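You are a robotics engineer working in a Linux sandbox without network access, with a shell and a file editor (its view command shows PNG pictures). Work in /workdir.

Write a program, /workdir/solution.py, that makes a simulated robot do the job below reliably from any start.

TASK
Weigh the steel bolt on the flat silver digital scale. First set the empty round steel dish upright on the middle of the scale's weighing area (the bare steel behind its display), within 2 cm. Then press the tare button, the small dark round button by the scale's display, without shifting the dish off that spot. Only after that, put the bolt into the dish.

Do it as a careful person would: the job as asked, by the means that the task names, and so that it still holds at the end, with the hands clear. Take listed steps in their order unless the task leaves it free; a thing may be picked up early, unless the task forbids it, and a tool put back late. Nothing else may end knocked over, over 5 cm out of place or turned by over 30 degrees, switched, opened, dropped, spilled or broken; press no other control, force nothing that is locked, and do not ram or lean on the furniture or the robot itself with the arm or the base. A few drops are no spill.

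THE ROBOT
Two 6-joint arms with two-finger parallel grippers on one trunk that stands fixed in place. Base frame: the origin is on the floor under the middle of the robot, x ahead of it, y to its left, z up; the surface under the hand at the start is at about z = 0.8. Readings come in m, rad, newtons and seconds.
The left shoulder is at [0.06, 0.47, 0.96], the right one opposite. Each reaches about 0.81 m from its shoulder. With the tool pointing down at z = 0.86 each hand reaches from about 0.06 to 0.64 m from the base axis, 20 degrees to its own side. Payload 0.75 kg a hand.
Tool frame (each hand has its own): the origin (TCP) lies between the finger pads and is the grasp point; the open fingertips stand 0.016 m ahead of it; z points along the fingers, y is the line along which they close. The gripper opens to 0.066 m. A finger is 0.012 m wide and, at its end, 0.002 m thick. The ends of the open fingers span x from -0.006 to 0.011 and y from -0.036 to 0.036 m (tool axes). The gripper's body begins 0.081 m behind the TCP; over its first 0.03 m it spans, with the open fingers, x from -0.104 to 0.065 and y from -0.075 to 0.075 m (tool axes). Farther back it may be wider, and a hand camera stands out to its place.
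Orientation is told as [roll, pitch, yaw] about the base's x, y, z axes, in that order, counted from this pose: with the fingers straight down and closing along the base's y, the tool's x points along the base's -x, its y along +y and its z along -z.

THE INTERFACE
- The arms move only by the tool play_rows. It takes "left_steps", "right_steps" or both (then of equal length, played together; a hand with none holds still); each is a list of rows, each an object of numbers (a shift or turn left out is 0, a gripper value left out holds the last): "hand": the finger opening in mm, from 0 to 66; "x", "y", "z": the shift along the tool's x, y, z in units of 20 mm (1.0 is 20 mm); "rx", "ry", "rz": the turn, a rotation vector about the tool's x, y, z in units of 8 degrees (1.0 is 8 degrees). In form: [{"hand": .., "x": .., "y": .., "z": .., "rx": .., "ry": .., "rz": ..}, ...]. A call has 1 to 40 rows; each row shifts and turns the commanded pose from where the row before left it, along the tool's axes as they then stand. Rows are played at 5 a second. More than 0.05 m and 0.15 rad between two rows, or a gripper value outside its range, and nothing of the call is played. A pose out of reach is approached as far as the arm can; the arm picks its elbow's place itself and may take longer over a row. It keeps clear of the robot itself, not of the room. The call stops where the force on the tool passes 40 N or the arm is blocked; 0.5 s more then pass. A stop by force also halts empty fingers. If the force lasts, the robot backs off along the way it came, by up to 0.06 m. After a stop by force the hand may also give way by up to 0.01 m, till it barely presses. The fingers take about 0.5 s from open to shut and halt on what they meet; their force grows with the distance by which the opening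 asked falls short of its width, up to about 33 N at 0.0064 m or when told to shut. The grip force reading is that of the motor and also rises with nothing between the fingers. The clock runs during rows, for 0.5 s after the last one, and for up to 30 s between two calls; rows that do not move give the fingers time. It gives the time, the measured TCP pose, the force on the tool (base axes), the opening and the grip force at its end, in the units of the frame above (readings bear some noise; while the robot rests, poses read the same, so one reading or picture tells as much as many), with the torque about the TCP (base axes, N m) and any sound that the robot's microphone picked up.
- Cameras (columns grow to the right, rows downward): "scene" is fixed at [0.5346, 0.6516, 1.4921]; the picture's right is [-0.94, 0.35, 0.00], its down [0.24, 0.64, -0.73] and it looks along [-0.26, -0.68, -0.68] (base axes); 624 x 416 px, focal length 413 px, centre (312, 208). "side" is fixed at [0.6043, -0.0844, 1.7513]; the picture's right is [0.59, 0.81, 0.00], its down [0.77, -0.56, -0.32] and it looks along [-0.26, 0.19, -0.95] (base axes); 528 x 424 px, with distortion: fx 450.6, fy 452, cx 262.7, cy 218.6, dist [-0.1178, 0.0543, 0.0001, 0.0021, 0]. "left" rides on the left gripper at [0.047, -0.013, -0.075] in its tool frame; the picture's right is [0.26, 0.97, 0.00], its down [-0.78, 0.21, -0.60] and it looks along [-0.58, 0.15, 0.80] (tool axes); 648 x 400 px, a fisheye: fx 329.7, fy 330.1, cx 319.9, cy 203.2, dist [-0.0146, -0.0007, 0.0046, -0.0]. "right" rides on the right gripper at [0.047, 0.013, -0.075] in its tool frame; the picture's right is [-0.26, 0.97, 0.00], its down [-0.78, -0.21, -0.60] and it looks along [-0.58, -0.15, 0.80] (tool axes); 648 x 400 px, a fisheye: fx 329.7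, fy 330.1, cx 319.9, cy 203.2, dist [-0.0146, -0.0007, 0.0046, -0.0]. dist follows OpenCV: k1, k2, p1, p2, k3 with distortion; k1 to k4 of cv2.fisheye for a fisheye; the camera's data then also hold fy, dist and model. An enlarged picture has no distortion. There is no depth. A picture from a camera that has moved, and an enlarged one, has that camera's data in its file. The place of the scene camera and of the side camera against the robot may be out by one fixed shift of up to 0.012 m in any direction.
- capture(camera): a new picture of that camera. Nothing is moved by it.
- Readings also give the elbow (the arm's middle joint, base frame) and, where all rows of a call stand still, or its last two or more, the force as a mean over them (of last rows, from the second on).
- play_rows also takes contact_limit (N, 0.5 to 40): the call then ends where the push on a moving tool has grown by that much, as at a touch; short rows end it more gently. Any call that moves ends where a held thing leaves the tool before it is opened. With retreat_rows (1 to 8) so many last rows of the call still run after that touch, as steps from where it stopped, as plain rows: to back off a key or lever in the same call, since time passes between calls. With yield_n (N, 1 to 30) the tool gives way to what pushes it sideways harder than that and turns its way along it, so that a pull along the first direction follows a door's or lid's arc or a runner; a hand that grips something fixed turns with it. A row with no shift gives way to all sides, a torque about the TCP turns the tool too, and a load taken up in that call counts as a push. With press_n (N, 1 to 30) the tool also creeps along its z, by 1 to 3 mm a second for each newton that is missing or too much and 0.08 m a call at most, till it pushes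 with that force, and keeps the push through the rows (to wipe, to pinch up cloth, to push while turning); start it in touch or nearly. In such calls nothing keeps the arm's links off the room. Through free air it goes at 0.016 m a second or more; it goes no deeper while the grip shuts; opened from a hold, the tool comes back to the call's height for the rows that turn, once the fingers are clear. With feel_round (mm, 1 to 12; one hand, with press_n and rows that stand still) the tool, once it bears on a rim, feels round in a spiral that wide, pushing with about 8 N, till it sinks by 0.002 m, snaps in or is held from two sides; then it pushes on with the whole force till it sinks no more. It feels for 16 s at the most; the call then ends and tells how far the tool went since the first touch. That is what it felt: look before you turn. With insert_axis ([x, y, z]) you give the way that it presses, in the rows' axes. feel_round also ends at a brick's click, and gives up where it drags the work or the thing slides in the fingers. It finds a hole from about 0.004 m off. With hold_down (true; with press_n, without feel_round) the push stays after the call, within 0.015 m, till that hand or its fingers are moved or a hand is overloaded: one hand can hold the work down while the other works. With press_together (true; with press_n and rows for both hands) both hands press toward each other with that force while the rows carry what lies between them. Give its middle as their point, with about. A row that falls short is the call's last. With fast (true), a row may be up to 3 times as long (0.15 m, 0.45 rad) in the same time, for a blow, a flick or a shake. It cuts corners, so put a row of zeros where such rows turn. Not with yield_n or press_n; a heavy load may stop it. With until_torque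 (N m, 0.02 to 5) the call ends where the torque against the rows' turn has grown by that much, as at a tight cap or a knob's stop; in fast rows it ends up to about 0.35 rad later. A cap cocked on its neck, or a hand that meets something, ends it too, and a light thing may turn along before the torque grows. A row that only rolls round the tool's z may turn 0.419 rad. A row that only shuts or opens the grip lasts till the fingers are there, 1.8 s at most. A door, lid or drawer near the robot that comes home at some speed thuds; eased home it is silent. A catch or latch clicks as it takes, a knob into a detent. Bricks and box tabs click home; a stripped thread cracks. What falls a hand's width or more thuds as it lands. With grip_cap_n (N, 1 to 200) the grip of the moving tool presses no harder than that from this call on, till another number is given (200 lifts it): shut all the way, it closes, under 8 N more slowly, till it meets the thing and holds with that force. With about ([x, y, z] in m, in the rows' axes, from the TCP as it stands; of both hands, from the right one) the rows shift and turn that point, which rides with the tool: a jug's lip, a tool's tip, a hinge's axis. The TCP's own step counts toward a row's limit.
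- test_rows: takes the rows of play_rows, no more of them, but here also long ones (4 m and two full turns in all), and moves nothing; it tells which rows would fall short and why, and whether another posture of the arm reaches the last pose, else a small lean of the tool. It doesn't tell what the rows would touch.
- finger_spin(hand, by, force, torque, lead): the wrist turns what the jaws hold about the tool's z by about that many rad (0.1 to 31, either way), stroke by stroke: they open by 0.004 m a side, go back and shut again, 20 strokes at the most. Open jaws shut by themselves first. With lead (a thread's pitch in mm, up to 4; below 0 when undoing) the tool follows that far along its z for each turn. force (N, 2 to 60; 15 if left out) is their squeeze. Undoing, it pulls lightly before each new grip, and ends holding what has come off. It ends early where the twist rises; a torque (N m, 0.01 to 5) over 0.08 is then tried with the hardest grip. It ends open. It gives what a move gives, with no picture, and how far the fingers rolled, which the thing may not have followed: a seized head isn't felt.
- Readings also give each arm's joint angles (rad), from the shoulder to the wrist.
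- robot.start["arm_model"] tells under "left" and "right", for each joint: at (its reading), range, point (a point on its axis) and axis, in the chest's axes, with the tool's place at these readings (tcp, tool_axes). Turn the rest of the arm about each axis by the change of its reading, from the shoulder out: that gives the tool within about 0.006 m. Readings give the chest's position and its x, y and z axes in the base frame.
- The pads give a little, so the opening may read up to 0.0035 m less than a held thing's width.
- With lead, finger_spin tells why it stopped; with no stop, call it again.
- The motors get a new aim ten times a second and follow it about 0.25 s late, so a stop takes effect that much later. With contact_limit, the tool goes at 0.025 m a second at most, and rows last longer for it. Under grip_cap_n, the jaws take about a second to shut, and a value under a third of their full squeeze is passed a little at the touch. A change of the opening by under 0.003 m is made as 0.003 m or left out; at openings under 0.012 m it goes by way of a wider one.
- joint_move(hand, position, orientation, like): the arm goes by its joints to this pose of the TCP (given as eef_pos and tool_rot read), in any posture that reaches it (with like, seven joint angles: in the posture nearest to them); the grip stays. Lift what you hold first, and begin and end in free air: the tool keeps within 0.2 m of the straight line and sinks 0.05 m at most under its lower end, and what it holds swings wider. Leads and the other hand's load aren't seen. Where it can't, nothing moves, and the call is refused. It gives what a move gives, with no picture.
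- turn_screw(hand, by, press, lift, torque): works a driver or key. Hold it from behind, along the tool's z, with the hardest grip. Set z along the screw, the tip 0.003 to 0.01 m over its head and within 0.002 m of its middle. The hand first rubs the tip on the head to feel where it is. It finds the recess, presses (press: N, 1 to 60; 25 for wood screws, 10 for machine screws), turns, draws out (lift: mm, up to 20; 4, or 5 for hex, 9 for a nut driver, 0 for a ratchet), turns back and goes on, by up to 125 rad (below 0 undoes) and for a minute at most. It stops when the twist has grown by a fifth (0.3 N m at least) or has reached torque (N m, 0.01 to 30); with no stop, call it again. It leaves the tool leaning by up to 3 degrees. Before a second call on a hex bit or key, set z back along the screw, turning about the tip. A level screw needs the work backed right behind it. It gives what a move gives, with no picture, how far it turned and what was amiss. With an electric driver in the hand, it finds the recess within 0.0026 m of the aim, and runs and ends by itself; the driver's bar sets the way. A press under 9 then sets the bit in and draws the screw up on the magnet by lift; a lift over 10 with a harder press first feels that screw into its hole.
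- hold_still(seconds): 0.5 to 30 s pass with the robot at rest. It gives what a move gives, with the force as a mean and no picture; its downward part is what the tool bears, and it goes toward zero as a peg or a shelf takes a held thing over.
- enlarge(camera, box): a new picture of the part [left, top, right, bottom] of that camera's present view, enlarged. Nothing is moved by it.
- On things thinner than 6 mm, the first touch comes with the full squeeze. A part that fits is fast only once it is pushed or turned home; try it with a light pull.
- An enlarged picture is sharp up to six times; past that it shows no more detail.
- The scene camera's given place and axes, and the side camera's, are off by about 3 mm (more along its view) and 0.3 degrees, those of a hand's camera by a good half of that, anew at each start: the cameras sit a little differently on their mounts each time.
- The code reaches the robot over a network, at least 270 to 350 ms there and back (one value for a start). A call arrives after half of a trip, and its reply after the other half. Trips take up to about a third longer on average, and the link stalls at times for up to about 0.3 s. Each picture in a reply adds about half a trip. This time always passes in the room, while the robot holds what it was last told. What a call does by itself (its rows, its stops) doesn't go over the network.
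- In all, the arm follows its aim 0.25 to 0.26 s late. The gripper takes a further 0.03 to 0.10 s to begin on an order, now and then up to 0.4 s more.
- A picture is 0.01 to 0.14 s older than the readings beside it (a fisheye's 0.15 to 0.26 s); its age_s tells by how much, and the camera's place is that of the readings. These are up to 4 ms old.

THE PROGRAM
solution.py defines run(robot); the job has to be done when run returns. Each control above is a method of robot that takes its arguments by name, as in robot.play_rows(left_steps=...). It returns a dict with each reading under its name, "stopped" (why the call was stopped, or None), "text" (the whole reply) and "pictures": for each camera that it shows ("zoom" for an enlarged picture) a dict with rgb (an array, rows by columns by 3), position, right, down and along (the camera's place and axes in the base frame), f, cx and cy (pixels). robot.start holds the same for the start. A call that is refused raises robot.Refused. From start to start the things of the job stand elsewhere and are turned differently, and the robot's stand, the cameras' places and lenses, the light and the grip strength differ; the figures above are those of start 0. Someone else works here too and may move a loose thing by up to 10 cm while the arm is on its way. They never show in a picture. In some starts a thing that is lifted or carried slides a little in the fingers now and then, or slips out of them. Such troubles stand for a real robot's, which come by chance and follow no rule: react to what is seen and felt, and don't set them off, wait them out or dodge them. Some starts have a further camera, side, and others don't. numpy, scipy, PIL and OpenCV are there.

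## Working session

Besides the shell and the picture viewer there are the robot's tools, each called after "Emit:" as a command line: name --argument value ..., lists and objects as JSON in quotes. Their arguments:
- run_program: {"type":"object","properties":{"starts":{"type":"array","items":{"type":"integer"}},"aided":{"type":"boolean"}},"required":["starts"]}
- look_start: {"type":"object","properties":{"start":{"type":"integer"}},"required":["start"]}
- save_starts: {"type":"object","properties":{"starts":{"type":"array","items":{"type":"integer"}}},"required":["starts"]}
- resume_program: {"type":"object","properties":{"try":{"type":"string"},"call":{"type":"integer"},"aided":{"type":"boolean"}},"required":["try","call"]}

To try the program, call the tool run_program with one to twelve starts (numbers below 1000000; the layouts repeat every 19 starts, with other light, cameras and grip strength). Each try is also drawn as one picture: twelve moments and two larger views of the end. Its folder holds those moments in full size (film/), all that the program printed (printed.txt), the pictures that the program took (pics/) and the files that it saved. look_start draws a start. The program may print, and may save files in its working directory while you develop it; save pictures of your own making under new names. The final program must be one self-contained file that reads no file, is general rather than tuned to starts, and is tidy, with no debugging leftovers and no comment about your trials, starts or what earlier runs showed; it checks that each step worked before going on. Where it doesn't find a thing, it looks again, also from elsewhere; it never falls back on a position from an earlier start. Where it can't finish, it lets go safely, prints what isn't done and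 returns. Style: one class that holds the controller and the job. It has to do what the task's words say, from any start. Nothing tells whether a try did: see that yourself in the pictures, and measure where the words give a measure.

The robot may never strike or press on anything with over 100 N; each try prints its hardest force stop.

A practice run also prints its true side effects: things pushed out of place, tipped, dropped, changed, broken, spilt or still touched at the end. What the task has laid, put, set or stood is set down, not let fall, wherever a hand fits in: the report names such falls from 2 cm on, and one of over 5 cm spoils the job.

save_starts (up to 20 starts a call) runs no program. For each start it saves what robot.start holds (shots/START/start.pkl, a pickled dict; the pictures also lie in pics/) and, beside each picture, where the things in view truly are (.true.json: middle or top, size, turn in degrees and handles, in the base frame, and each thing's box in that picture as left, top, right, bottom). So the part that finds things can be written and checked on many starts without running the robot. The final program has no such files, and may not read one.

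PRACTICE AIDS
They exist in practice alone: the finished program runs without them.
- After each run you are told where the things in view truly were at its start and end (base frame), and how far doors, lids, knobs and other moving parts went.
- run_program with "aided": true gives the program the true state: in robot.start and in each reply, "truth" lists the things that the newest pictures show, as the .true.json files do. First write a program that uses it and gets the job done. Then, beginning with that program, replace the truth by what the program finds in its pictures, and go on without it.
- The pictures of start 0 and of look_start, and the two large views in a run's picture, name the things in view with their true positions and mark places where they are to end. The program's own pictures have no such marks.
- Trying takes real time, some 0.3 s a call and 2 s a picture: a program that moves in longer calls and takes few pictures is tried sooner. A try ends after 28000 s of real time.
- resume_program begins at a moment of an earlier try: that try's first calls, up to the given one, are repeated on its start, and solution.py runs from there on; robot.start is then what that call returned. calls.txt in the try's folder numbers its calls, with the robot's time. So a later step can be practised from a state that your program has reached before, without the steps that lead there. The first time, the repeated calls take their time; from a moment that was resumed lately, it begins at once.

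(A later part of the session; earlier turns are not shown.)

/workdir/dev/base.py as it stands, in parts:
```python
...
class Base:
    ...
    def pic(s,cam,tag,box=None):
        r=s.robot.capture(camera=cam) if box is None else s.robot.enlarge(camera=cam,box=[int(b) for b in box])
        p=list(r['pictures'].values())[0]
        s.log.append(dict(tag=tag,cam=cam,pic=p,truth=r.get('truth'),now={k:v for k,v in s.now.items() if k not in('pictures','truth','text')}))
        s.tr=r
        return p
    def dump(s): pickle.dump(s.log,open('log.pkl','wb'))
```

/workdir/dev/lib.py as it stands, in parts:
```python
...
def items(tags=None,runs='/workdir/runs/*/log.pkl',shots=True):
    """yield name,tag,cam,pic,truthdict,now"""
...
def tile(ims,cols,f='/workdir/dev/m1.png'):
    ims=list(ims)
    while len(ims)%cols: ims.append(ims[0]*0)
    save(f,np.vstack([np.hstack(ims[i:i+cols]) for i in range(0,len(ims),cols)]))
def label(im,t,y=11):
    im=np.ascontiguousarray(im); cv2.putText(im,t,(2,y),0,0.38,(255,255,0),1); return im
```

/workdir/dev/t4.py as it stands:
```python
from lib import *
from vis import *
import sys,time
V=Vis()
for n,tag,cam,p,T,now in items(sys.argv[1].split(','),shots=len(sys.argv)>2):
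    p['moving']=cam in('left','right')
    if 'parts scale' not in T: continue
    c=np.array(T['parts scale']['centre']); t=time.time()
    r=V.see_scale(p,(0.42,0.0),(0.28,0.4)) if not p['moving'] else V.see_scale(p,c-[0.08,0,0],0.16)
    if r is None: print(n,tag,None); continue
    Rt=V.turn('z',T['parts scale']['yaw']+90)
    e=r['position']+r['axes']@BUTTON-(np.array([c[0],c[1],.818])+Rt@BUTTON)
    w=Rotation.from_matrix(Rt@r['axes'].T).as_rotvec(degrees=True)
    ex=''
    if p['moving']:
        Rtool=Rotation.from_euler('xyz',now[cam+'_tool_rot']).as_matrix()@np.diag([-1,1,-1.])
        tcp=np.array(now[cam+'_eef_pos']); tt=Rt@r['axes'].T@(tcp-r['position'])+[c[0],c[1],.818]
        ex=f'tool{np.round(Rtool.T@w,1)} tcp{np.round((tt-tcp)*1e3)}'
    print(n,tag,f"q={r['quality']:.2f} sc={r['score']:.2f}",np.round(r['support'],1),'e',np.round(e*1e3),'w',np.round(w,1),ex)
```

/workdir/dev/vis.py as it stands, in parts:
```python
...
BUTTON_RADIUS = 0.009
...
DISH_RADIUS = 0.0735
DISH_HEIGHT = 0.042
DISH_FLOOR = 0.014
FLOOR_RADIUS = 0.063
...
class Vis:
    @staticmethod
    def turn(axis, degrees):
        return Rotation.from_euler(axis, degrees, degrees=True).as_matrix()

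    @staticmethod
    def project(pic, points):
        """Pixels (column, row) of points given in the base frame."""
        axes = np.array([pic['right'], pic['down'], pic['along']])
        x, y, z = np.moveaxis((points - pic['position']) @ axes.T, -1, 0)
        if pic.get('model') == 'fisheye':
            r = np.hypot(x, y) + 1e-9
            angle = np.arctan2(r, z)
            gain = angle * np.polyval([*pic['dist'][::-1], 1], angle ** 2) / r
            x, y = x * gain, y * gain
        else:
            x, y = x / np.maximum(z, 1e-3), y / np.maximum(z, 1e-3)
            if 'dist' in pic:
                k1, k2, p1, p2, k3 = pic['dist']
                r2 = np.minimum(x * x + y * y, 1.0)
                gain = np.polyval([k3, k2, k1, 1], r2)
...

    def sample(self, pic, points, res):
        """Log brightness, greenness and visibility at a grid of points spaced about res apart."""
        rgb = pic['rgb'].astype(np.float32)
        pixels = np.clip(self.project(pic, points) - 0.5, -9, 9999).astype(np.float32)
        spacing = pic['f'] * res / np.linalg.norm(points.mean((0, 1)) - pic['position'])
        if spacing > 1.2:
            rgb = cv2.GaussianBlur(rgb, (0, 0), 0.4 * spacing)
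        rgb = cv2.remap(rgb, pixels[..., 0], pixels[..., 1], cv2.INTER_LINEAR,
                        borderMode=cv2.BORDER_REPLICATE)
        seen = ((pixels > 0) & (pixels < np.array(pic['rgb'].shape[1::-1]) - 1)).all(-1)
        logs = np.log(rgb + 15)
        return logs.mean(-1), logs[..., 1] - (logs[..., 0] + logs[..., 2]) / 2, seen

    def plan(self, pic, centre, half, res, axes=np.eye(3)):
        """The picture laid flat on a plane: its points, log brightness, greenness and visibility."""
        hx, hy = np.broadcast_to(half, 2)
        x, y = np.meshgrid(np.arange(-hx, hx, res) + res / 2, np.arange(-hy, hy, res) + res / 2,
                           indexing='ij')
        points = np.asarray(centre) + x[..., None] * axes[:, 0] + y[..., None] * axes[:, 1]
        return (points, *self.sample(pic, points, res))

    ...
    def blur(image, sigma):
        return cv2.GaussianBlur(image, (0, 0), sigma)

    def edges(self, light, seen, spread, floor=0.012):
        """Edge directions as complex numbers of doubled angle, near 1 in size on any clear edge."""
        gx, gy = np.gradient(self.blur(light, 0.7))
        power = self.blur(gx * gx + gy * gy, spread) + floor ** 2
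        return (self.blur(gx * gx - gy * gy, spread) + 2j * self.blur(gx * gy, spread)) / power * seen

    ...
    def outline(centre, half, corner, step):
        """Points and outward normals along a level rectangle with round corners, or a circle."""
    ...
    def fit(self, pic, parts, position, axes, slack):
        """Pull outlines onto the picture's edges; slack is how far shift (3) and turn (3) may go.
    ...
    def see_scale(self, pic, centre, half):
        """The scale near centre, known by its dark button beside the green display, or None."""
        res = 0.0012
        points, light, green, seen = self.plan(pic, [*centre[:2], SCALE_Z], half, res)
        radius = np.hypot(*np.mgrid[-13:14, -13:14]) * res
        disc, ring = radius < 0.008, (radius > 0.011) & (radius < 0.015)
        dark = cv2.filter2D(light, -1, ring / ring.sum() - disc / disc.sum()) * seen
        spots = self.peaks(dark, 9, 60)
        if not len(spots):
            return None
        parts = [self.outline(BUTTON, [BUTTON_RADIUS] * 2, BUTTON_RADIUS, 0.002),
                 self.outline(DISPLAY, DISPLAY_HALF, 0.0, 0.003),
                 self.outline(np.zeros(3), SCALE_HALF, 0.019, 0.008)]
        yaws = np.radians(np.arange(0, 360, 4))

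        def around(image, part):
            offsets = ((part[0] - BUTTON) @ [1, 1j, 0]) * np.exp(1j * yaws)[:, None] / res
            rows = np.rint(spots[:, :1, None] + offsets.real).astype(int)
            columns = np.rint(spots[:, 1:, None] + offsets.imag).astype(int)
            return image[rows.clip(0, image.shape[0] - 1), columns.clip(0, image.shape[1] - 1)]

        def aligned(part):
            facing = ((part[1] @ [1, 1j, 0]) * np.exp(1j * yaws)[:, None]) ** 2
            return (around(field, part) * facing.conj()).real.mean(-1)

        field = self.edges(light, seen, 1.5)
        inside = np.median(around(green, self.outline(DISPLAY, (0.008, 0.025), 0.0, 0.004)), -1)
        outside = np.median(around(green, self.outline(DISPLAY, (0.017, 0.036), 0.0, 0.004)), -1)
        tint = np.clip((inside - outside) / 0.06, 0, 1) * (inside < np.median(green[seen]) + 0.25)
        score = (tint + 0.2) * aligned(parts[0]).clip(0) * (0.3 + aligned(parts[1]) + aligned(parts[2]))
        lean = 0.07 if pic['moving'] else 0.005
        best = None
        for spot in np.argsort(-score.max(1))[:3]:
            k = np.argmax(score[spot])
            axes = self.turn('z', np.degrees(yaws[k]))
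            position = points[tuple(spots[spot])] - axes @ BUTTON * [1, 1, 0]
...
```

View /workdir/dev/m1.png

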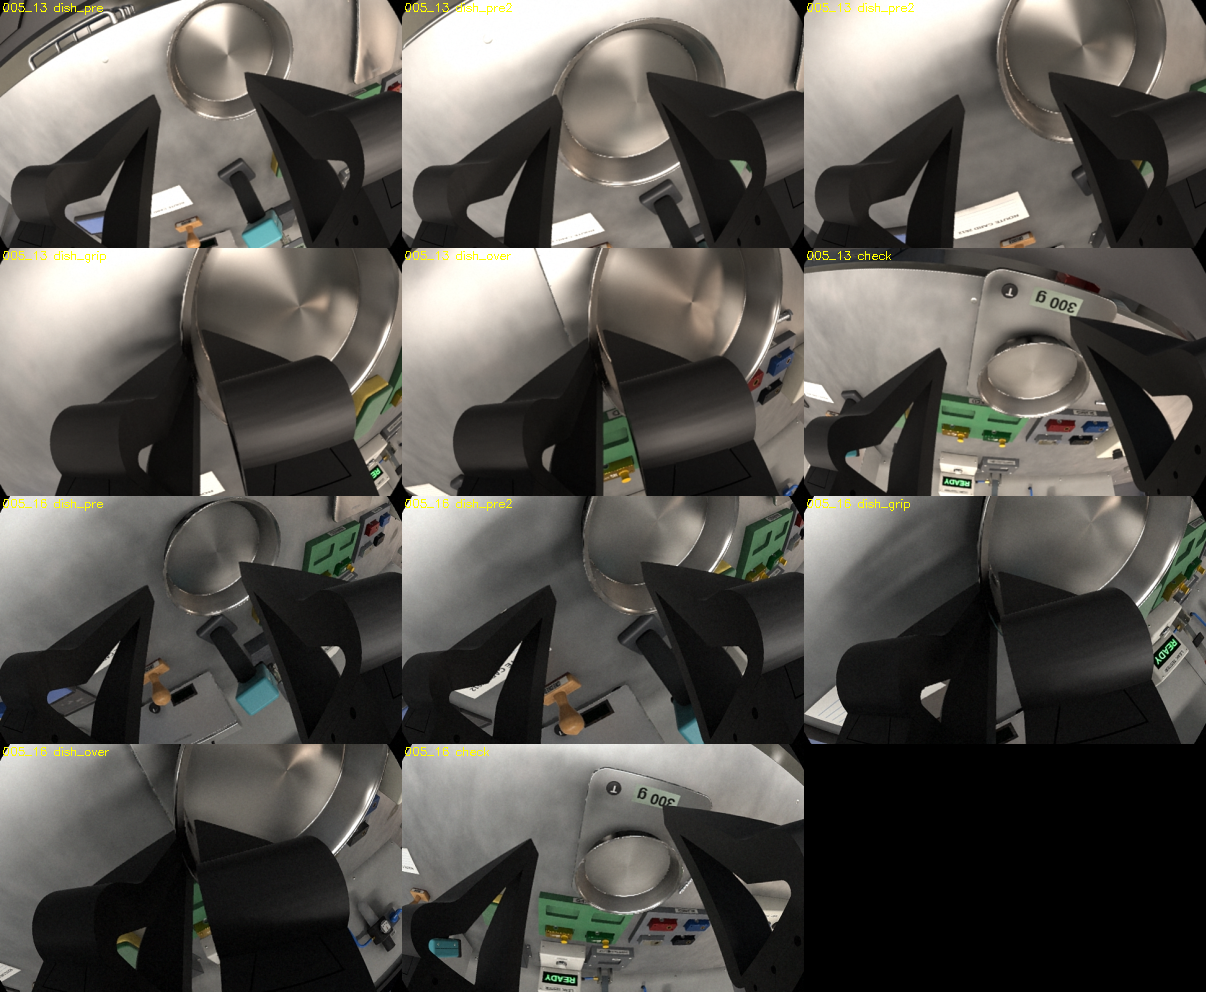

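```bash
cd /workdir/dev && python3 - <<'E'
s=open('vis.py').read()
s=s.replace("""        radius = np.hypot(*np.mgrid[-13:14, -13:14]) * res
        disc, ring = radius < 0.008, (radius > 0.011) & (radius < 0.015)
        dark = cv2.filter2D(light, -1, ring / ring.sum() - disc / disc.sum()) * seen
        spots = self.peaks(dark, 9, 60)
""","""        field = self.edges(light, seen, 1.5)
        spots = self.peaks(self.roundness(field, BUTTON_RADIUS / res), 5, 300)
""").replace("""        field = self.edges(light, seen, 1.5)
        inside""","""        inside""")
s=s.replace("""    @staticmethod
    def peaks(""","""    @staticmethod
    def roundness(field, radius):
        \"\"\"How well the edges follow a circle of that radius (in pixels) about each pixel.\"\"\"
        reach = int(radius) + 4
        x, y = np.mgrid[-reach:reach + 1, -reach:reach + 1]
        ring = np.exp(-(np.hypot(x, y) - radius) ** 2)
        kernel = ring * np.exp(2j * np.arctan2(y, x)) / ring.sum()
        return sum(cv2.filter2D(part(field), -1, part(kernel), borderType=cv2.BORDER_CONSTANT)
                   for part in (np.real, np.imag))

    @staticmethod
    def peaks(""")
s+='''
    def see_dish(self, pic, centre, half, ground):
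        """The dish near centre that stands at height ground, known by its rim and floor, or None."""
        res, score = 0.0015, 0
        circles = ((DISH_RADIUS, DISH_HEIGHT), (FLOOR_RADIUS, DISH_FLOOR))
        maps=[]
        for radius, height in circles:
            points, light, _, seen = self.plan(pic, [*centre[:2], ground + height], np.add(half, 0.08), res)
            maps.append(self.blur(self.roundness(self.edges(light, seen, 1.0), radius / res), 1.0))
        score = maps[0] + 0.7 * maps[1]
        spots = self.peaks(score, 15, 2)
        if not len(spots):
            return None
        parts = [self.outline([0, 0, height], [radius] * 2, radius, 0.004) for radius, height in circles]
        lean = 0.03 if pic['moving'] else 0.005
        first=np.array([*points[tuple(spots[0])][:2], ground])
        position, axes, support = self.fit(pic, parts, first, np.eye(3), [0.05, 0.05, 0.1 * lean, lean, lean, 0.01])
        return dict(first=first,position=position, axes=axes, support=support, score=score[tuple(spots[0])], second=score[tuple(spots[-1])],m=[m[tuple(spots[0])] for m in maps])
'''
open('vis.py','w').write(s)
E
cat > t5.py <<'E'
from lib import *
from vis import *
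import sys,time
V=Vis(); ims=[]
for n,tag,cam,p,T,now in items(sys.argv[1].split(','),shots=len(sys.argv)>2):
    p['moving']=cam in('left','right')
    if 'steel parts dish' not in T or (cam=='left' and tag=='parked'): continue
    c=np.array(T['steel parts dish']['centre']); t=time.time(); g=0.8 if c[2]<0.83 else 0.818
    r=V.see_dish(p,(0.42,-0.05),(0.28,0.4),g) if not p['moving'] else V.see_dish(p,c,0.12,g)
    if r is None: print(n,tag,None); continue
    print(n,tag,cam,f"sc={r['score']:.2f} 2nd={r['second']:.2f}",np.round(r['m'],2),np.round(r['support'],2),'e0',np.round((r['first']-[c[0],c[1],g])*1e3)[:2],'e',np.round((r['position']-[c[0],c[1],g])*1e3))
    im=p['rgb'].copy()
    for rad,h in((DISH_RADIUS,DISH_HEIGHT),(FLOOR_RADIUS,DISH_FLOOR)):
        for u in V.project(p,r['position']+V.outline([0,0,h],[rad]*2,rad,0.006)[0]@r['axes'].T): cv2.circle(im,(int(u[0]),int(u[1])),0,(255,0,0),2)
    ims.append(label(cv2.resize(im,(648,400)),n+tag))
pickle.dump(ims,open('ims.pkl','wb'))
E
python3 t4.py scene,side 1 | awk '{print $1,$2,$3,$4,$9,$10,$11,$12,$13}' | paste - - ; python3 t5.py scene,side 1
```

```text
s0 scene q=0.71 sc=1.13 [-1. 6. -0.] w [	s0 side q=0.43 sc=0.79 [-3. 7. -0.] w [-0.
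s1 scene q=1.08 sc=1.93 [ -6. -10. -1.] w	s1 side q=0.41 sc=0.89 [-5. -2. -0.] w [-0.
s2 scene q=0.80 sc=1.29 [-2. 5. 0.] w [-0.1	s2 side q=1.12 sc=1.68 [-1. 5. -0.] w [-0.
s3 scene q=0.55 sc=1.28 [ 8. -12. -0.] w	s3 side q=1.31 sc=2.03 [ 9. -6. -0.] w
s4 scene q=0.85 sc=1.40 [-3. -6. 1.] w [-0.2	s4 side q=0.64 sc=1.21 [-1. -6. -0.] w [-0.
s5 scene q=1.06 sc=1.95 [ 5. 6. -0.] w	s5 side q=0.98 sc=1.56 [-11. 3. -0.] w [-0.
s6 scene q=0.99 sc=1.70 [ 4. -5. -1.] w	s6 side q=1.03 sc=1.80 [-1. -5. -0.] w [-0.
s7 scene q=0.96 sc=1.95 [ 5. 2. -0.] w	s7 side q=0.11 sc=0.29 [ 305. -289. -0.] w
s8 scene q=0.81 sc=1.29 [ 1. -8. 0.] w	s8 side q=0.13 sc=0.32 [ 263. -170. 0.] w
s9 scene q=0.57 sc=1.21 [-10. -6. 1.] w [	s9 side q=0.51 sc=0.93 [-6. -8. -0.] w [
s10 scene q=0.98 sc=1.79 [-6. 1. 0.] w [-0.1	s10 side q=0.18 sc=0.56 [-3. -1. -0.] w [-0.
s11 scene q=0.59 sc=1.43 [2. 3. 1.] w [-0.3	s11 side q=0.59 sc=1.11 [ 8. 4. -0.] w
s12 scene q=0.71 sc=1.98 [-2. 1. -1.] w [-0.1	s12 side q=1.02 sc=1.70 [-5. -3. 0.] w [-0.
s13 scene q=0.63 sc=1.03 [ 5. -0. 0.] w	s13 side q=0.10 sc=0.29 [262. 189. 0.] w [
s14 scene q=0.69 sc=1.33 [4. 1. 0.] w [-0.2	s14 side q=0.38 sc=0.75 [ 5. 1. -0.] w
s15 scene q=0.85 sc=1.90 [ 1. -6. 1.] w	s15 side q=0.16 sc=0.52 e [318. 447. 0.] w
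s16 scene q=1.06 sc=1.75 [ 8. -1. -0.] w	s16 side q=0.82 sc=1.53 [ 2. 2. -0.] w
s17 scene q=1.04 sc=1.59 [14. -0. -0.] w [0.	s17 side q=0.16 sc=0.50 [274. 192. 0.] w [-0.
s18 scene q=0.41 sc=1.16 [4. 5. 0.] w [-0.	s18 side q=0.24 sc=0.64 [4. 6. 0.] w [-0.
s19 scene q=0.80 sc=1.45 [2. 7. 0.] w [-0.	s19 side q=1.15 sc=1.83 [ 1. 7. -0.] w
s0 scene scene sc=1.20 2nd=1.03 [0.72 0.69] [0.63 0.68] e0 [-1.  6.] e [-1.  6.  0.]
s0 side side sc=1.57 2nd=1.17 [0.9  0.96] [0.65 0.65] e0 [-4.  6.] e [-3.  6.  0.]
s1 scene scene sc=1.25 2nd=1.00 [0.72 0.76] [0.59 0.62] e0 [ -8. -10.] e [-7. -9.  0.]
s1 side side sc=1.28 2nd=0.88 [0.77 0.73] [0.64 0.57] e0 [-5. -4.] e [-4. -3.  0.]
s2 scene scene sc=1.50 2nd=1.03 [0.86 0.91] [0.56 0.71] e0 [-4.  6.] e [-2.  7.  0.]
s2 side side sc=1.49 2nd=1.04 [0.82 0.96] [0.68 0.64] e0 [-1.  3.] e [-1.  4.  0.]
s3 scene scene sc=1.31 2nd=1.01 [0.82 0.71] [0.73 0.57] e0 [  8. -10.] e [ 8. -9.  0.]
s3 side side sc=1.10 2nd=0.59 [0.63 0.68] [0.54 0.59] e0 [6. 1.] e [ 9. -6.  0.]
s4 scene scene sc=1.28 2nd=1.05 [0.73 0.78] [0.52 0.66] e0 [-1. -7.] e [-2. -6.  0.]
s4 side side sc=1.48 2nd=1.08 [0.83 0.92] [0.65 0.69] e0 [-1. -7.] e [-1. -6.  0.]
s5 scene scene sc=1.51 2nd=1.14 [0.88 0.9 ] [0.63 0.72] e0 [4. 8.] e [ 5.  7. -0.]
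s5 side side sc=1.30 2nd=1.03 [0.67 0.9 ] [0.62 0.63] e0 [-12.   2.] e [-11.   2.   0.]
s6 scene scene sc=1.39 2nd=1.08 [0.79 0.85] [0.59 0.68] e0 [ 1. -4.] e [ 3. -4.  0.]
s6 side side sc=1.04 2nd=0.52 [0.6  0.62] [0.6 0.6] e0 [-2. -4.] e [-1. -5.  0.]
s7 scene scene sc=1.47 2nd=1.02 [0.84 0.9 ] [0.66 0.7 ] e0 [5. 1.] e [6. 2. 0.]
s7 side side sc=1.03 2nd=0.98 [0.57 0.65] [0.52 0.56] e0 [ 7. -0.] e [6. 1. 0.]
s8 scene scene sc=1.49 2nd=1.12 [0.85 0.91] [0.71 0.65] e0 [ 0. -7.] e [ 2. -8.  0.]
s8 side side sc=1.39 2nd=1.07 [0.73 0.95] [0.61 0.68] e0 [ 3. -9.] e [ 4. -8.  0.]
s9 scene scene sc=1.08 2nd=0.89 [0.67 0.59] [0.6  0.67] e0 [-9. -9.] e [-10.  -7.   0.]
s9 side side sc=1.54 2nd=1.11 [0.88 0.94] [0.63 0.63] e0 [ -7. -10.] e [ -6. -10.   0.]
s10 scene scene sc=1.54 2nd=1.08 [0.89 0.94] [0.64 0.67] e0 [-8. -0.] e [-6.  1.  0.]
s10 side side sc=1.21 2nd=0.88 [0.7  0.73] [0.58 0.62] e0 [-3. -3.] e [-2. -1.  0.]
s11 scene scene sc=1.41 2nd=1.07 [0.81 0.86] [0.46 0.54] e0 [3. 2.] e [3. 2. 0.]
s11 side side sc=1.28 2nd=0.98 [0.66 0.89] [0.59 0.7 ] e0 [8. 3.] e [8. 4. 0.]
s12 scene scene sc=1.38 2nd=1.06 [0.81 0.8 ] [0.7  0.69] e0 [-1.  5.] e [ 0.  6. -0.]
s12 side side sc=1.04 2nd=0.51 [0.54 0.72] [0.53 0.58] e0 [-4. -1.] e [-4. -2.  0.]
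s13 scene scene sc=1.15 2nd=0.86 [0.66 0.7 ] [0.65 0.52] e0 [4. 1.] e [5. 1. 0.]
s13 side side sc=1.36 2nd=0.53 [0.71 0.92] [0.58 0.69] e0 [ 4. -3.] e [ 4. -1.  0.]
s14 scene scene sc=1.39 2nd=1.08 [0.82 0.81] [0.47 0.69] e0 [4. 1.] e [5. 1. 0.]
s14 side side sc=1.20 2nd=0.97 [0.66 0.77] [0.58 0.63] e0 [ 4. -0.] e [6. 2. 0.]
s15 scene scene sc=1.45 2nd=1.14 [0.81 0.91] [0.59 0.74] e0 [ 2. -7.] e [ 1. -6.  0.]
s15 side side sc=1.13 2nd=0.53 [0.6  0.75] [0.52 0.55] e0 [ -3. -10.] e [ 0. -8.  0.]
s16 scene scene sc=1.33 2nd=1.05 [0.79 0.77] [0.6  0.57] e0 [7. 1.] e [ 9. -0.  0.]
s16 side side sc=1.35 2nd=0.54 [0.76 0.84] [0.69 0.67] e0 [3. 1.] e [3. 2. 0.]
s17 scene scene sc=1.45 2nd=1.05 [0.82 0.9 ] [0.65 0.6 ] e0 [11. -3.] e [12. -4.  0.]
s17 side side sc=0.98 2nd=0.58 [0.57 0.59] [0.49 0.61] e0 [5. 9.] e [8. 2. 0.]
s18 scene scene sc=1.02 2nd=0.88 [0.54 0.68] [0.53 0.62] e0 [1. 5.] e [5. 5. 0.]
s18 side side sc=1.10 2nd=0.58 [0.62 0.68] [0.6  0.58] e0 [6. 5.] e [5. 6. 0.]
s19 scene scene sc=1.18 2nd=1.01 [0.71 0.68] [0.64 0.66] e0 [2. 9.] e [2. 8. 0.]
s19 side side sc=1.51 2nd=0.59 [0.85 0.93] [0.75 0.67] e0 [2. 7.] e [1. 6. 0.]
```

```bash
cd /workdir/dev && python3 t5.py dish_pre,dish_pre2,dish_grip,dish_up,check,btn_hi,end_check,end_over,bolt_over | cut -c1-120; python3 t4.py btn_lo,btn_after | cut -c1-100
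```

```text
003_0 dish_pre right sc=0.63 2nd=0.43 [0.32 0.45] [0.38 0.46] e0 [ 0. -3.] e [-0. -1. -2.]
003_0 dish_pre2 right sc=0.63 2nd=0.39 [0.35 0.41] [0.67 0.56] e0 [-10.   2.] e [-3.  5. -1.]
003_0 dish_grip right sc=0.46 2nd=0.46 [0.33 0.19] [0.7  0.56] e0 [-6.  3.] e [-6.  3. -0.]
003_0 dish_up right sc=0.35 2nd=0.34 [0.2  0.22] [0.5  0.47] e0 [98. 14.] e [98. 12. -1.]
003_0 btn_hi right sc=0.67 2nd=0.45 [0.41 0.37] [0.39 0.4 ] e0 [21.  6.] e [19.  6.  1.]
003_0 bolt_over left sc=0.32 2nd=0.30 [0.19 0.18] [0.51 0.54] e0 [123. 104.] e [120. 110.   3.]
004_9 dish_pre right sc=0.74 2nd=0.40 [0.38 0.52] [0.45 0.44] e0 [6. 3.] e [3. 3. 0.]
004_9 dish_pre2 right sc=0.60 2nd=0.48 [0.31 0.41] [0.44 0.39] e0 [2. 5.] e [ 1.  4. -1.]
004_9 dish_grip right sc=0.64 2nd=0.34 [0.3  0.49] [0.42 0.41] e0 [2. 2.] e [ 2.  3. -2.]
004_9 dish_up right sc=0.63 2nd=0.62 [0.34 0.41] [0.5  0.34] e0 [ 2. 15.] e [-1.  9.  2.]
004_9 check right sc=1.17 2nd=0.66 [0.68 0.71] [0.69 0.66] e0 [ 9. 18.] e [ 4. 11.  6.]
004_9 btn_hi right sc=0.52 2nd=0.38 [0.36 0.22] [0.38 0.35] e0 [-6. 48.] e [-6. 47.  0.]
004_9 bolt_over left sc=0.46 2nd=0.40 [0.25 0.3 ] [0.44 0.43] e0 [-4.  3.] e [-5.  4. -1.]
004_9 end_over left sc=0.55 2nd=0.49 [0.25 0.43] [0.4  0.48] e0 [-7.  0.] e [-7.  1. -2.]
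004_9 end_check left sc=0.93 2nd=0.45 [0.5  0.61] [0.71 0.62] e0 [-18.  -7.] e [-14.  -6.  -4.]
005_1 dish_pre right sc=1.04 2nd=0.43 [0.52 0.74] [0.52 0.66] e0 [-6. -6.] e [-1. -3. -5.]
005_1 dish_pre2 right sc=0.43 2nd=0.42 [0.2  0.33] [0.43 0.46] e0 [11. -3.] e [ 7. -2.  1.]
005_1 dish_grip right sc=0.42 2nd=0.38 [0.31 0.15] [0.64 0.58] e0 [179. -72.] e [178. -70.   0.]
005_1 dish_up right sc=0.64 2nd=0.63 [0.37 0.39] [0.46 0.51] e0 [152. -91.] e [150. -91.  -1.]
005_1 check right sc=1.20 2nd=0.50 [0.67 0.76] [0.69 0.66] e0 [-13. -16.] e [ -5. -13.  -5.]
005_1 btn_hi right sc=0.57 2nd=0.34 [0.43 0.21] [0.54 0.52] e0 [-4. 23.] e [-7. 22.  1.]
005_1 bolt_over left sc=0.52 2nd=0.49 [0.3  0.31] [0.46 0.57] e0 [  14. -132.] e [  12. -128.    1.]
005_1 end_over left sc=0.63 2nd=0.57 [0.29 0.48] [0.44 0.44] e0 [  3. -15.] e [  1. -13.   7.]
005_1 end_check left sc=1.15 2nd=0.52 [0.63 0.74] [0.66 0.55] e0 [-12. -10.] e [-12.  -9.  -2.]
005_13 dish_pre right sc=0.95 2nd=0.42 [0.52 0.61] [0.47 0.58] e0 [-7.  8.] e [-8.  9.  2.]
005_13 dish_pre2 right sc=0.83 2nd=0.56 [0.47 0.52] [0.58 0.56] e0 [0. 8.] e [-2.  3.  4.]
005_13 dish_pre2 right sc=0.53 2nd=0.52 [0.37 0.23] [0.44 0.34] e0 [ 90. -94.] e [ 90. -91.   1.]
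005_13 dish_grip right sc=0.40 2nd=0.39 [0.34 0.09] [0.38 0.3 ] e0 [5. 5.] e [-0.  2.  4.]
005_13 dish_up right sc=0.62 2nd=0.50 [0.35 0.38] [0.37 0.38] e0 [131. -91.] e [130. -92.   2.]
005_13 check right sc=1.26 2nd=0.56 [0.71 0.78] [0.56 0.63] e0 [-24.  -7.] e [-18.  -4.  -3.]
005_13 btn_hi right sc=0.57 2nd=0.55 [0.34 0.34] [0.29 0.24] e0 [ -64. -130.] e [ -67. -130.    1.]
005_13 bolt_over left sc=0.56 2nd=0.52 [0.29 0.38] [0.32 0.47] e0 [156.   9.] e [158.  10.  -3.]
005_13 end_over left sc=0.64 2nd=0.54 [0.29 0.51] [0.44 0.47] e0 [0. 8.] e [ 1.  7. -1.]
005_13 end_check left sc=1.29 2nd=0.64 [0.74 0.78] [0.67 0.67] e0 [ 2. 21.] e [ 1. 22. -1.]
005_16 dish_pre right sc=0.96 2nd=0.47 [0.59 0.54] [0.65 0.62] e0 [ 2. -1.] e [-2. -2.  5.]
005_16 dish_pre2 right sc=0.56 2nd=0.38 [0.3  0.37] [0.45 0.4 ] e0 [-1. -3.] e [-4. -4.  0.]
005_16 dish_grip right sc=0.46 2nd=0.41 [0.16 0.42] [0.5  0.59] e0 [ 63. 116.] e [ 59. 109.   2.]
005_16 dish_up right sc=0.59 2nd=0.42 [0.38 0.3 ] [0.53 0.45] e0 [113. -88.] e [114. -86.  -1.]
005_16 check right sc=1.13 2nd=0.61 [0.65 0.69] [0.62 0.61] e0 [ 3. 18.] e [-5. 15.  9.]
005_16 btn_hi right sc=0.42 2nd=0.37 [0.39 0.05] [0.5  0.47] e0 [-27.  38.] e [-27.  36.   1.]
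005_16 bolt_over left sc=0.46 2nd=0.43 [0.26 0.29] [0.3  0.35] e0 [-10.  -7.] e [-6. -7.  0.]
005_16 end_over left sc=0.63 2nd=0.61 [0.34 0.41] [0.57 0.48] e0 [168.  15.] e [170.  16.   1.]
005_16 end_check left sc=1.05 2nd=0.46 [0.57 0.69] [0.66 0.66] e0 [-10.   0.] e [-10.  -0.  -3.]
005_18 dish_pre right sc=1.03 2nd=0.44 [0.61 0.6 ] [0.62 0.64] e0 [ 2. -3.] e [ 4. -4. -0.]
005_18 dish_pre2 right sc=0.68 2nd=0.51 [0.36 0.46] [0.55 0.49] e0 [ 2. -6.] e [ 3. -6. -2.]
005_18 dish_pre2 right sc=0.59 2nd=0.51 [0.33 0.37] [0.41 0.4 ] e0 [ -7. -10.] e [-4. -7. -3.]
005_18 dish_grip right sc=0.57 2nd=0.39 [0.34 0.33] [0.37 0.29] e0 [-9. -4.] e [-12.  -5.   0.]
005_18 dish_up right sc=0.64 2nd=0.63 [0.34 0.43] [0.38 0.35] e0 [134. -96.] e [132. -96.   2.]
005_18 check right sc=1.22 2nd=0.61 [0.72 0.71] [0.65 0.67] e0 [-4.  8.] e [-2.  6.  2.]
005_18 btn_hi right sc=0.47 2nd=0.45 [0.26 0.31] [0.32 0.23] e0 [ -60. -139.] e [ -57. -142.   -1.]
005_18 bolt_over left sc=0.45 2nd=0.43 [0.26 0.28] [0.4  0.39] e0 [  30. -133.] e [  26. -130.    2.]
005_18 end_over left sc=0.71 2nd=0.58 [0.37 0.48] [0.4 0.4] e0 [132. -84.] e [133. -86.  -1.]
005_18 end_check left sc=1.27 2nd=0.54 [0.75 0.74] [0.56 0.63] e0 [-1. -9.] e [ -3. -10.   3.]
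005_5 dish_pre right sc=1.04 2nd=0.39 [0.57 0.67] [0.65 0.59] e0 [ 3. -1.] e [ 2. -2.  1.]
005_5 dish_pre2 right sc=0.50 2nd=0.46 [0.32 0.26] [0.31 0.25] e0 [-6. -7.] e [-6. -7. -1.]
005_5 dish_pre2 right sc=0.60 2nd=0.46 [0.32 0.39] [0.41 0.38] e0 [-1.  0.] e [-1. -1. -1.]
005_5 dish_grip right sc=0.55 2nd=0.47 [0.25 0.43] [0.39 0.38] e0 [ 2. -7.] e [ 1. -4. -1.]
005_5 dish_up right sc=0.66 2nd=0.66 [0.37 0.41] [0.41 0.41] e0 [126. -87.] e [127. -87.   1.]
005_5 check right sc=1.16 2nd=0.69 [0.61 0.78] [0.74 0.71] e0 [ 9. 12.] e [0. 8. 4.]
005_5 btn_hi right sc=0.50 2nd=0.34 [0.33 0.25] [0.46 0.38] e0 [-3. 45.] e [-4. 43.  1.]
005_5 bolt_over left sc=0.49 2nd=0.48 [0.33 0.24] [0.45 0.4 ] e0 [ 6. 44.] e [ 6. 45. -0.]
005_5 end_over left sc=0.45 2nd=0.44 [0.29 0.24] [0.49 0.39] e0 [-46.  59.] e [-46.  56.  -1.]
005_5 end_check left sc=0.44 2nd=0.43 [0.28 0.23] [0.34 0.22] e0 [-15. 173.] e [-15. 172.  -1.]
005_8 dish_pre right sc=1.01 2nd=0.38 [0.5  0.74] [0.51 0.57] e0 [-9. -6.] e [-6. -2. -4.]
005_8 dish_pre2 right sc=0.52 2nd=0.43 [0.25 0.38] [0.45 0.52] e0 [-6.  0.] e [-3.  1. -3.]
005_8 dish_pre2 right sc=0.53 2nd=0.43 [0.28 0.36] [0.4  0.45] e0 [-6.  3.] e [-5.  1. -0.]
005_8 dish_grip right sc=0.39 2nd=0.34 [0.25 0.21] [0.6  0.42] e0 [126. 140.] e [128. 144.  -0.]
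005_8 dish_up right sc=0.57 2nd=0.55 [0.3  0.38] [0.4  0.38] e0 [-9. -7.] e [-5. -7. -1.]
005_8 check right sc=1.25 2nd=0.52 [0.72 0.76] [0.69 0.68] e0 [-6. -9.] e [-5. -8. -1.]
005_8 btn_hi right sc=0.43 2nd=0.39 [0.26 0.25] [0.36 0.45] e0 [-69.   2.] e [-66.   4.  -1.]
005_8 bolt_over left sc=0.51 2nd=0.49 [0.27 0.35] [0.42 0.46] e0 [  72. -118.] e [  72. -116.    0.]
005_8 end_over left sc=0.60 2nd=0.55 [0.37 0.32] [0.54 0.43] e0 [119. -31.] e [116. -31.   0.]
005_8 end_check left sc=1.26 2nd=0.64 [0.75 0.74] [0.65 0.64] e0 [-7.  2.] e [-9.  3. -0.]
003_0 btn_lo q=0.83 sc=1.06 [0.8 0.8 0.5] e [ 1.  3. -1.] w [ 0.8  1.4 -2.1] tool[-0.9  0.9  2.3] tc
003_0 btn_after q=0.62 sc=1.07 [0.6 0.8 0.6] e [ 2.  3. -1.] w [ 0.8  1.7 -2.5] tool[-1.   1.1  2.7]
004_9 btn_lo q=0.64 sc=1.02 [0.6 0.8 0.6] e [-0.  8. -0.] w [-0.5  1.5 -1.3] tool[-0.1  1.5  1.3] tc
004_9 btn_after q=0.80 sc=1.18 [0.7 0.9 0.5] e [-0.  8.  2.] w [ 0.1  1.1 -0.7] tool[-0.5  0.9  0.8]
005_1 btn_lo q=0.58 sc=0.88 [0.7 0.8 0.7] e [-1. -2. -5.] w [-2.3 -0.2  6.9] tool[ 1.1  0.9 -7.2] tc
005_1 btn_after q=0.97 sc=1.19 [0.8 0.8 0.6] e [-3. -1. -3.] w [-1.  -0.6  7.7] tool[ 0.3 -0.2 -7.8]
005_13 btn_lo q=0.86 sc=1.09 [0.8 0.8 0.5] e [-4. -5.  2.] w [ 0.3 -1.   0.4] tool[ 0.1 -1.  -0.4] t
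005_13 btn_after q=0.77 sc=1.04 [0.7 0.8 0.6] e [-5. -4.  1.] w [-0.3 -0.7 -0.4] tool[ 0.7 -0.4  0.4
005_16 btn_lo q=0.55 sc=0.94 [0.6 0.8 0.7] e [-7.  7.  3.] w [-1.6  0.6 -1.6] tool[1.4 1.3 1.4] tcp[
005_16 btn_after q=0.18 sc=0.34 [0.5 0.5 0.5] e [10. 20.  3.] w [ 1.3  0.1 -6.3] tool[-0.6 -0.3  6.4
005_18 btn_lo q=0.74 sc=0.97 [0.8 0.8 0.6] e [ 1.  0. -4.] w [-0.4  1.5 -2.2] tool[0.  1.5 2.2] tcp[
005_18 btn_after q=0.83 sc=1.06 [0.8 0.9 0.5] e [ 2.  1. -4.] w [-0.5  1.4 -2.3] tool[0.  1.6 2.3] t
005_5 btn_lo q=0.72 sc=1.09 [0.7 0.8 0.6] e [ 0.  5. -3.] w [-0.2  1.2 -1.2] tool[-0.2  1.2  1.3] tc
005_5 btn_after q=0.79 sc=1.14 [0.7 0.8 0.5] e [ 1.  5. -3.] w [-0.2  1.4 -1.4] tool[-0.3  1.4  1.4]
005_8 btn_lo q=0.76 sc=1.05 [0.7 0.8 0.6] e [-0. -5. -1.] w [0.6 0.4 0.8] tool[-0.8  0.1 -0.7] tcp[1
005_8 btn_after q=0.92 sc=1.10 [0.8 0.8 0.5] e [-1. -5. -0.] w [0.3 0.  0.8] tool[-0.4 -0.1 -0.8] tc
```

```bash
cd /workdir/dev && cat > t6.py <<'E'
from lib import *
from vis import *
V=Vis(); ims=[]
def mask(p,now,cam):
    R=Rotation.from_euler('xyz',now[cam+'_tool_rot']).as_matrix()@np.diag([-1,1,-1.]); t=np.array(now[cam+'_eef_pos']); o=now[cam+'_opening']/2
    m=np.zeros(p['rgb'].shape[:2],np.uint8)
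    for s in(-1,1):
        tip=[(x,s*(o+y),0.018) for x in(-0.008,0.012) for y in(-0.002,0.003)]
        root=[(x,s*(o+y),-0.05) for x in(-0.08,0.024) for y in(-0.002,0.04)]
        pts=np.linspace(tip,root,6).reshape(-1,3)
        cv2.fillConvexPoly(m,cv2.convexHull(np.rint(V.project(p,t+pts@R.T)).astype(np.int32)),1)
    return m
k=0
for n,tag,cam,p,T,now in items(['dish_pre2','dish_grip','check','bolt_hi','bolt_grip','end_check'],shots=False,runs='/workdir/runs/005_start1[38]/log.pkl'):
    im=p['rgb'].copy(); c,_=cv2.findContours(mask(p,now,cam),0,1); cv2.drawContours(im,c,-1,(255,0,0),2)
    ims.append(label(cv2.resize(im,None,fx=.6,fy=.6,interpolation=cv2.INTER_AREA),n+tag))
tile(ims[:12],3)
E
python3 t6.py
```

```text
(no output)
```

View /workdir/dev/m1.png

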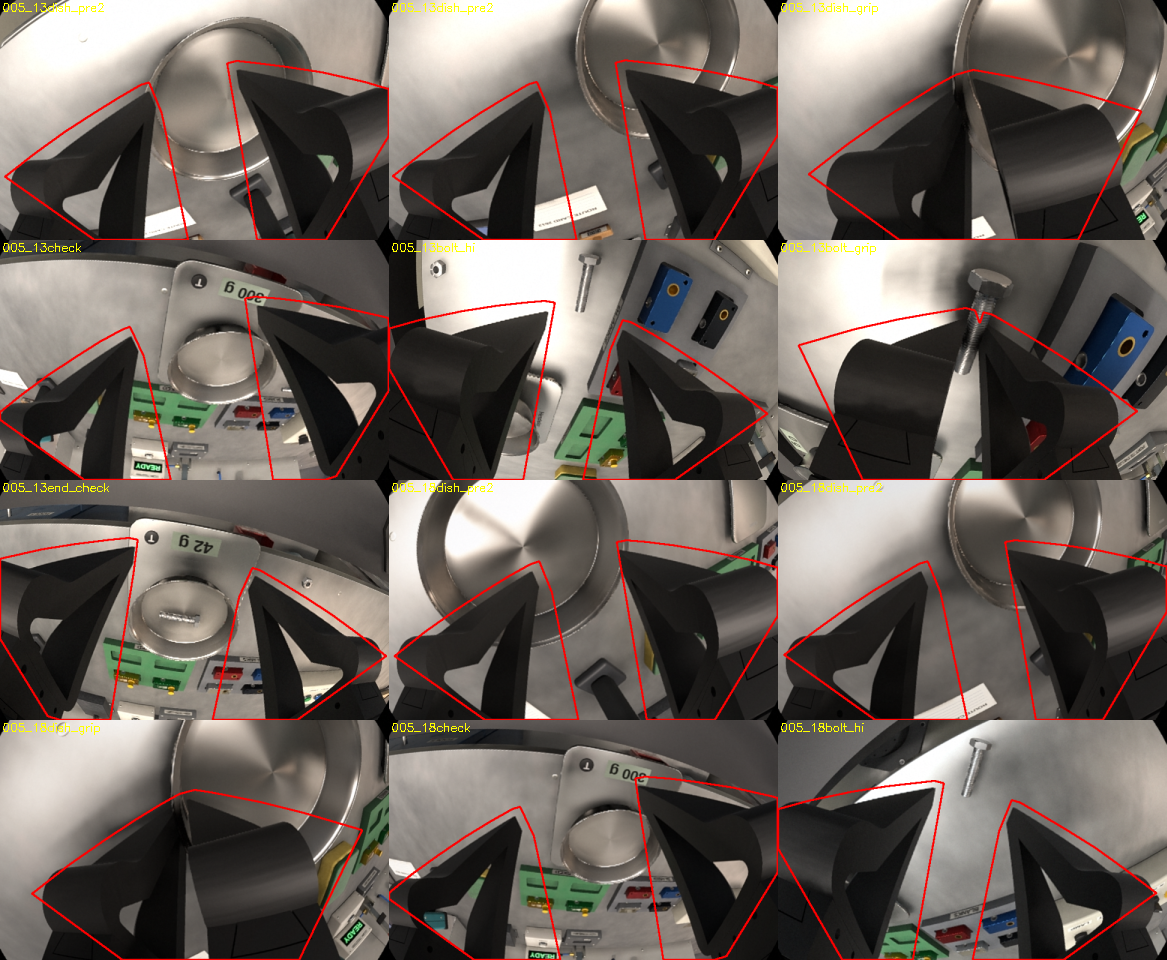

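```bash
cd /workdir/dev && python3 - <<'E'
s=open('vis.py').read()
s=s.replace("""        seen = ((pixels > 0) & (pixels < np.array(pic['rgb'].shape[1::-1]) - 1)).all(-1)
""","""        seen = cv2.remap(pic['clear'], pixels[..., 0], pixels[..., 1], cv2.INTER_NEAREST) > 0
""")
s=s.replace("""    def sample(self""","""    def mask_fingers(self, pic, position, axes, opening):
        for side in (-1, 1):
            tip = [(x, side * (opening / 2 + y), 0.017) for x in (-0.007, 0.012) for y in (-0.001, 0.003)]
            root = [(x, side * (opening / 2 + y), -0.06) for x in (-0.03, 0.024) for y in (0.0, 0.048)]
            pixels = self.project(pic, position + np.linspace(tip, root, 8).reshape(-1, 3) @ axes.T)
            cv2.fillConvexPoly(pic['clear'], cv2.convexHull(pixels.clip(-2e4, 2e4).astype(np.int32)), 0)

    def sample(self""")
s=s.replace("""            maps.append(self.blur(self.roundness(self.edges(light, seen, 1.0), radius / res), 1.0))
""","""            maps.append(self.blur(self.roundness(self.edges(light, seen, 1.0), radius / res), 1.0))
""")
open('vis.py','w').write(s)
s=open('lib.py').read()
s+='''
def prep(V,p,cam,now):
    from scipy.spatial.transform import Rotation
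    p['moving']=cam in('left','right'); p['clear']=np.ones(p['rgb'].shape[:2],np.uint8)
    if p['moving']:
        R=Rotation.from_euler('xyz',now[cam+'_tool_rot']).as_matrix()@np.diag([-1,1,-1.])
        V.mask_fingers(p,np.array(now[cam+'_eef_pos']),R,now[cam+'_opening'])
'''
open('lib.py','w').write(s)
for f in('t4.py','t5.py'):
    s=open(f).read().replace("p['moving']=cam in('left','right')","prep(V,p,cam,now)"); open(f,'w').write(s)
s=open('t6.py').read().replace("mask(p,now,cam),0,1","(prep(V,p,cam,now),1-p['clear'])[1],0,1"); open('t6.py','w').write(s)
E
python3 t6.py; python3 t5.py dish_pre,dish_pre2,dish_grip,check | cut -c1-120
```

```text
003_0 dish_pre right sc=0.57 2nd=0.29 [0.3  0.39] [0.32 0.4 ] e0 [ 0. -3.] e [-1. -2. -1.]
003_0 dish_pre2 right sc=0.80 2nd=0.28 [0.44 0.52] [0.53 0.42] e0 [-10.   0.] e [-2.  5. -1.]
003_0 dish_grip right sc=0.42 2nd=0.34 [0.26 0.23] [0.29 0.23] e0 [-9.  2.] e [-7.  2.  0.]
004_9 dish_pre right sc=0.76 2nd=0.41 [0.41 0.5 ] [0.38 0.38] e0 [6. 3.] e [3. 3. 1.]
004_9 dish_pre2 right sc=0.62 2nd=0.32 [0.36 0.37] [0.32 0.32] e0 [3. 3.] e [ 0.  4. -1.]
004_9 dish_grip right sc=0.36 2nd=0.30 [0.18 0.26] [0.18 0.24] e0 [3. 0.] e [ 4.  1. -1.]
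004_9 check right sc=1.03 2nd=0.54 [0.51 0.74] [0.59 0.65] e0 [11. 17.] e [ 4. 11.  6.]
005_1 dish_pre right sc=1.08 2nd=0.36 [0.57 0.73] [0.43 0.6 ] e0 [-6. -6.] e [-1. -3. -5.]
005_1 dish_pre2 right sc=0.47 2nd=0.27 [0.24 0.32] [0.23 0.34] e0 [11. -3.] e [ 7. -3.  2.]
005_1 dish_grip right sc=0.21 2nd=0.21 [0.13 0.11] [0.16 0.2 ] e0 [ 24. -90.] e [ 25. -89.   0.]
005_1 check right sc=1.04 2nd=0.50 [0.52 0.74] [0.61 0.65] e0 [-13. -16.] e [ -5. -13.  -5.]
005_13 dish_pre right sc=1.00 2nd=0.28 [0.55 0.65] [0.38 0.48] e0 [-9.  6.] e [-8.  9.  3.]
005_13 dish_pre2 right sc=0.86 2nd=0.28 [0.46 0.57] [0.34 0.4 ] e0 [-1.  6.] e [-2.  4.  3.]
005_13 dish_pre2 right sc=0.42 2nd=0.36 [0.26 0.22] [0.16 0.22] e0 [5. 2.] e [ 2.  4. -0.]
005_13 dish_grip right sc=0.29 2nd=0.27 [0.19 0.15] [0.17 0.11] e0 [ 39. -73.] e [ 42. -70.   0.]
005_13 check right sc=0.96 2nd=0.46 [0.51 0.65] [0.44 0.53] e0 [-24.  -9.] e [-20.  -4.  -1.]
005_16 dish_pre right sc=1.04 2nd=0.28 [0.63 0.58] [0.58 0.57] e0 [ 2. -1.] e [-1. -2.  6.]
005_16 dish_pre2 right sc=0.61 2nd=0.27 [0.35 0.37] [0.32 0.31] e0 [ 0. -3.] e [-4. -4.  0.]
005_16 dish_grip right sc=0.29 2nd=0.26 [0.   0.42] [0.34 0.53] e0 [ 63. 116.] e [ 59. 108.   2.]
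005_16 check right sc=0.98 2nd=0.47 [0.49 0.7 ] [0.51 0.48] e0 [ 5. 17.] e [-2. 15.  5.]
005_18 dish_pre right sc=1.12 2nd=0.31 [0.68 0.63] [0.58 0.59] e0 [ 3. -3.] e [ 4. -4. -0.]
005_18 dish_pre2 right sc=0.78 2nd=0.28 [0.43 0.5 ] [0.41 0.35] e0 [ 3. -6.] e [ 3. -6. -2.]
005_18 dish_pre2 right sc=0.58 2nd=0.36 [0.33 0.36] [0.3  0.32] e0 [ -6. -10.] e [-4. -8. -3.]
005_18 dish_grip right sc=0.34 2nd=0.29 [0.18 0.23] [0.19 0.2 ] e0 [-7. -4.] e [ -3. -10.   2.]
005_18 check right sc=0.99 2nd=0.49 [0.44 0.77] [0.55 0.58] e0 [6. 8.] e [-1.  6.  2.]
005_5 dish_pre right sc=1.08 2nd=0.29 [0.63 0.64] [0.59 0.54] e0 [ 2. -1.] e [ 2. -2.  1.]
005_5 dish_pre2 right sc=0.50 2nd=0.29 [0.32 0.26] [0.31 0.25] e0 [-6. -7.] e [-6. -7. -1.]
005_5 dish_pre2 right sc=0.59 2nd=0.30 [0.35 0.34] [0.31 0.28] e0 [ 0. -1.] e [-1. -1. -1.]
005_5 dish_grip right sc=0.34 2nd=0.24 [0.18 0.23] [0.2  0.25] e0 [ 2. -9.] e [ 1. -5. -2.]
005_5 check right sc=1.03 2nd=0.51 [0.49 0.78] [0.6  0.69] e0 [ 9. 12.] e [-0.  8.  5.]
005_8 dish_pre right sc=1.06 2nd=0.31 [0.55 0.73] [0.49 0.57] e0 [-9. -6.] e [-6. -2. -4.]
005_8 dish_pre2 right sc=0.69 2nd=0.26 [0.38 0.45] [0.32 0.42] e0 [-4.  0.] e [-3.  1. -2.]
005_8 dish_pre2 right sc=0.53 2nd=0.39 [0.29 0.34] [0.28 0.38] e0 [-6.  3.] e [-5.  1. -0.]
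005_8 dish_grip right sc=0.28 2nd=0.28 [0.22 0.09] [0.73 0.42] e0 [101. 180.] e [ 91. 167.   3.]
005_8 check right sc=1.09 2nd=0.52 [0.57 0.74] [0.55 0.65] e0 [-4. -9.] e [-5. -8. -1.]
```

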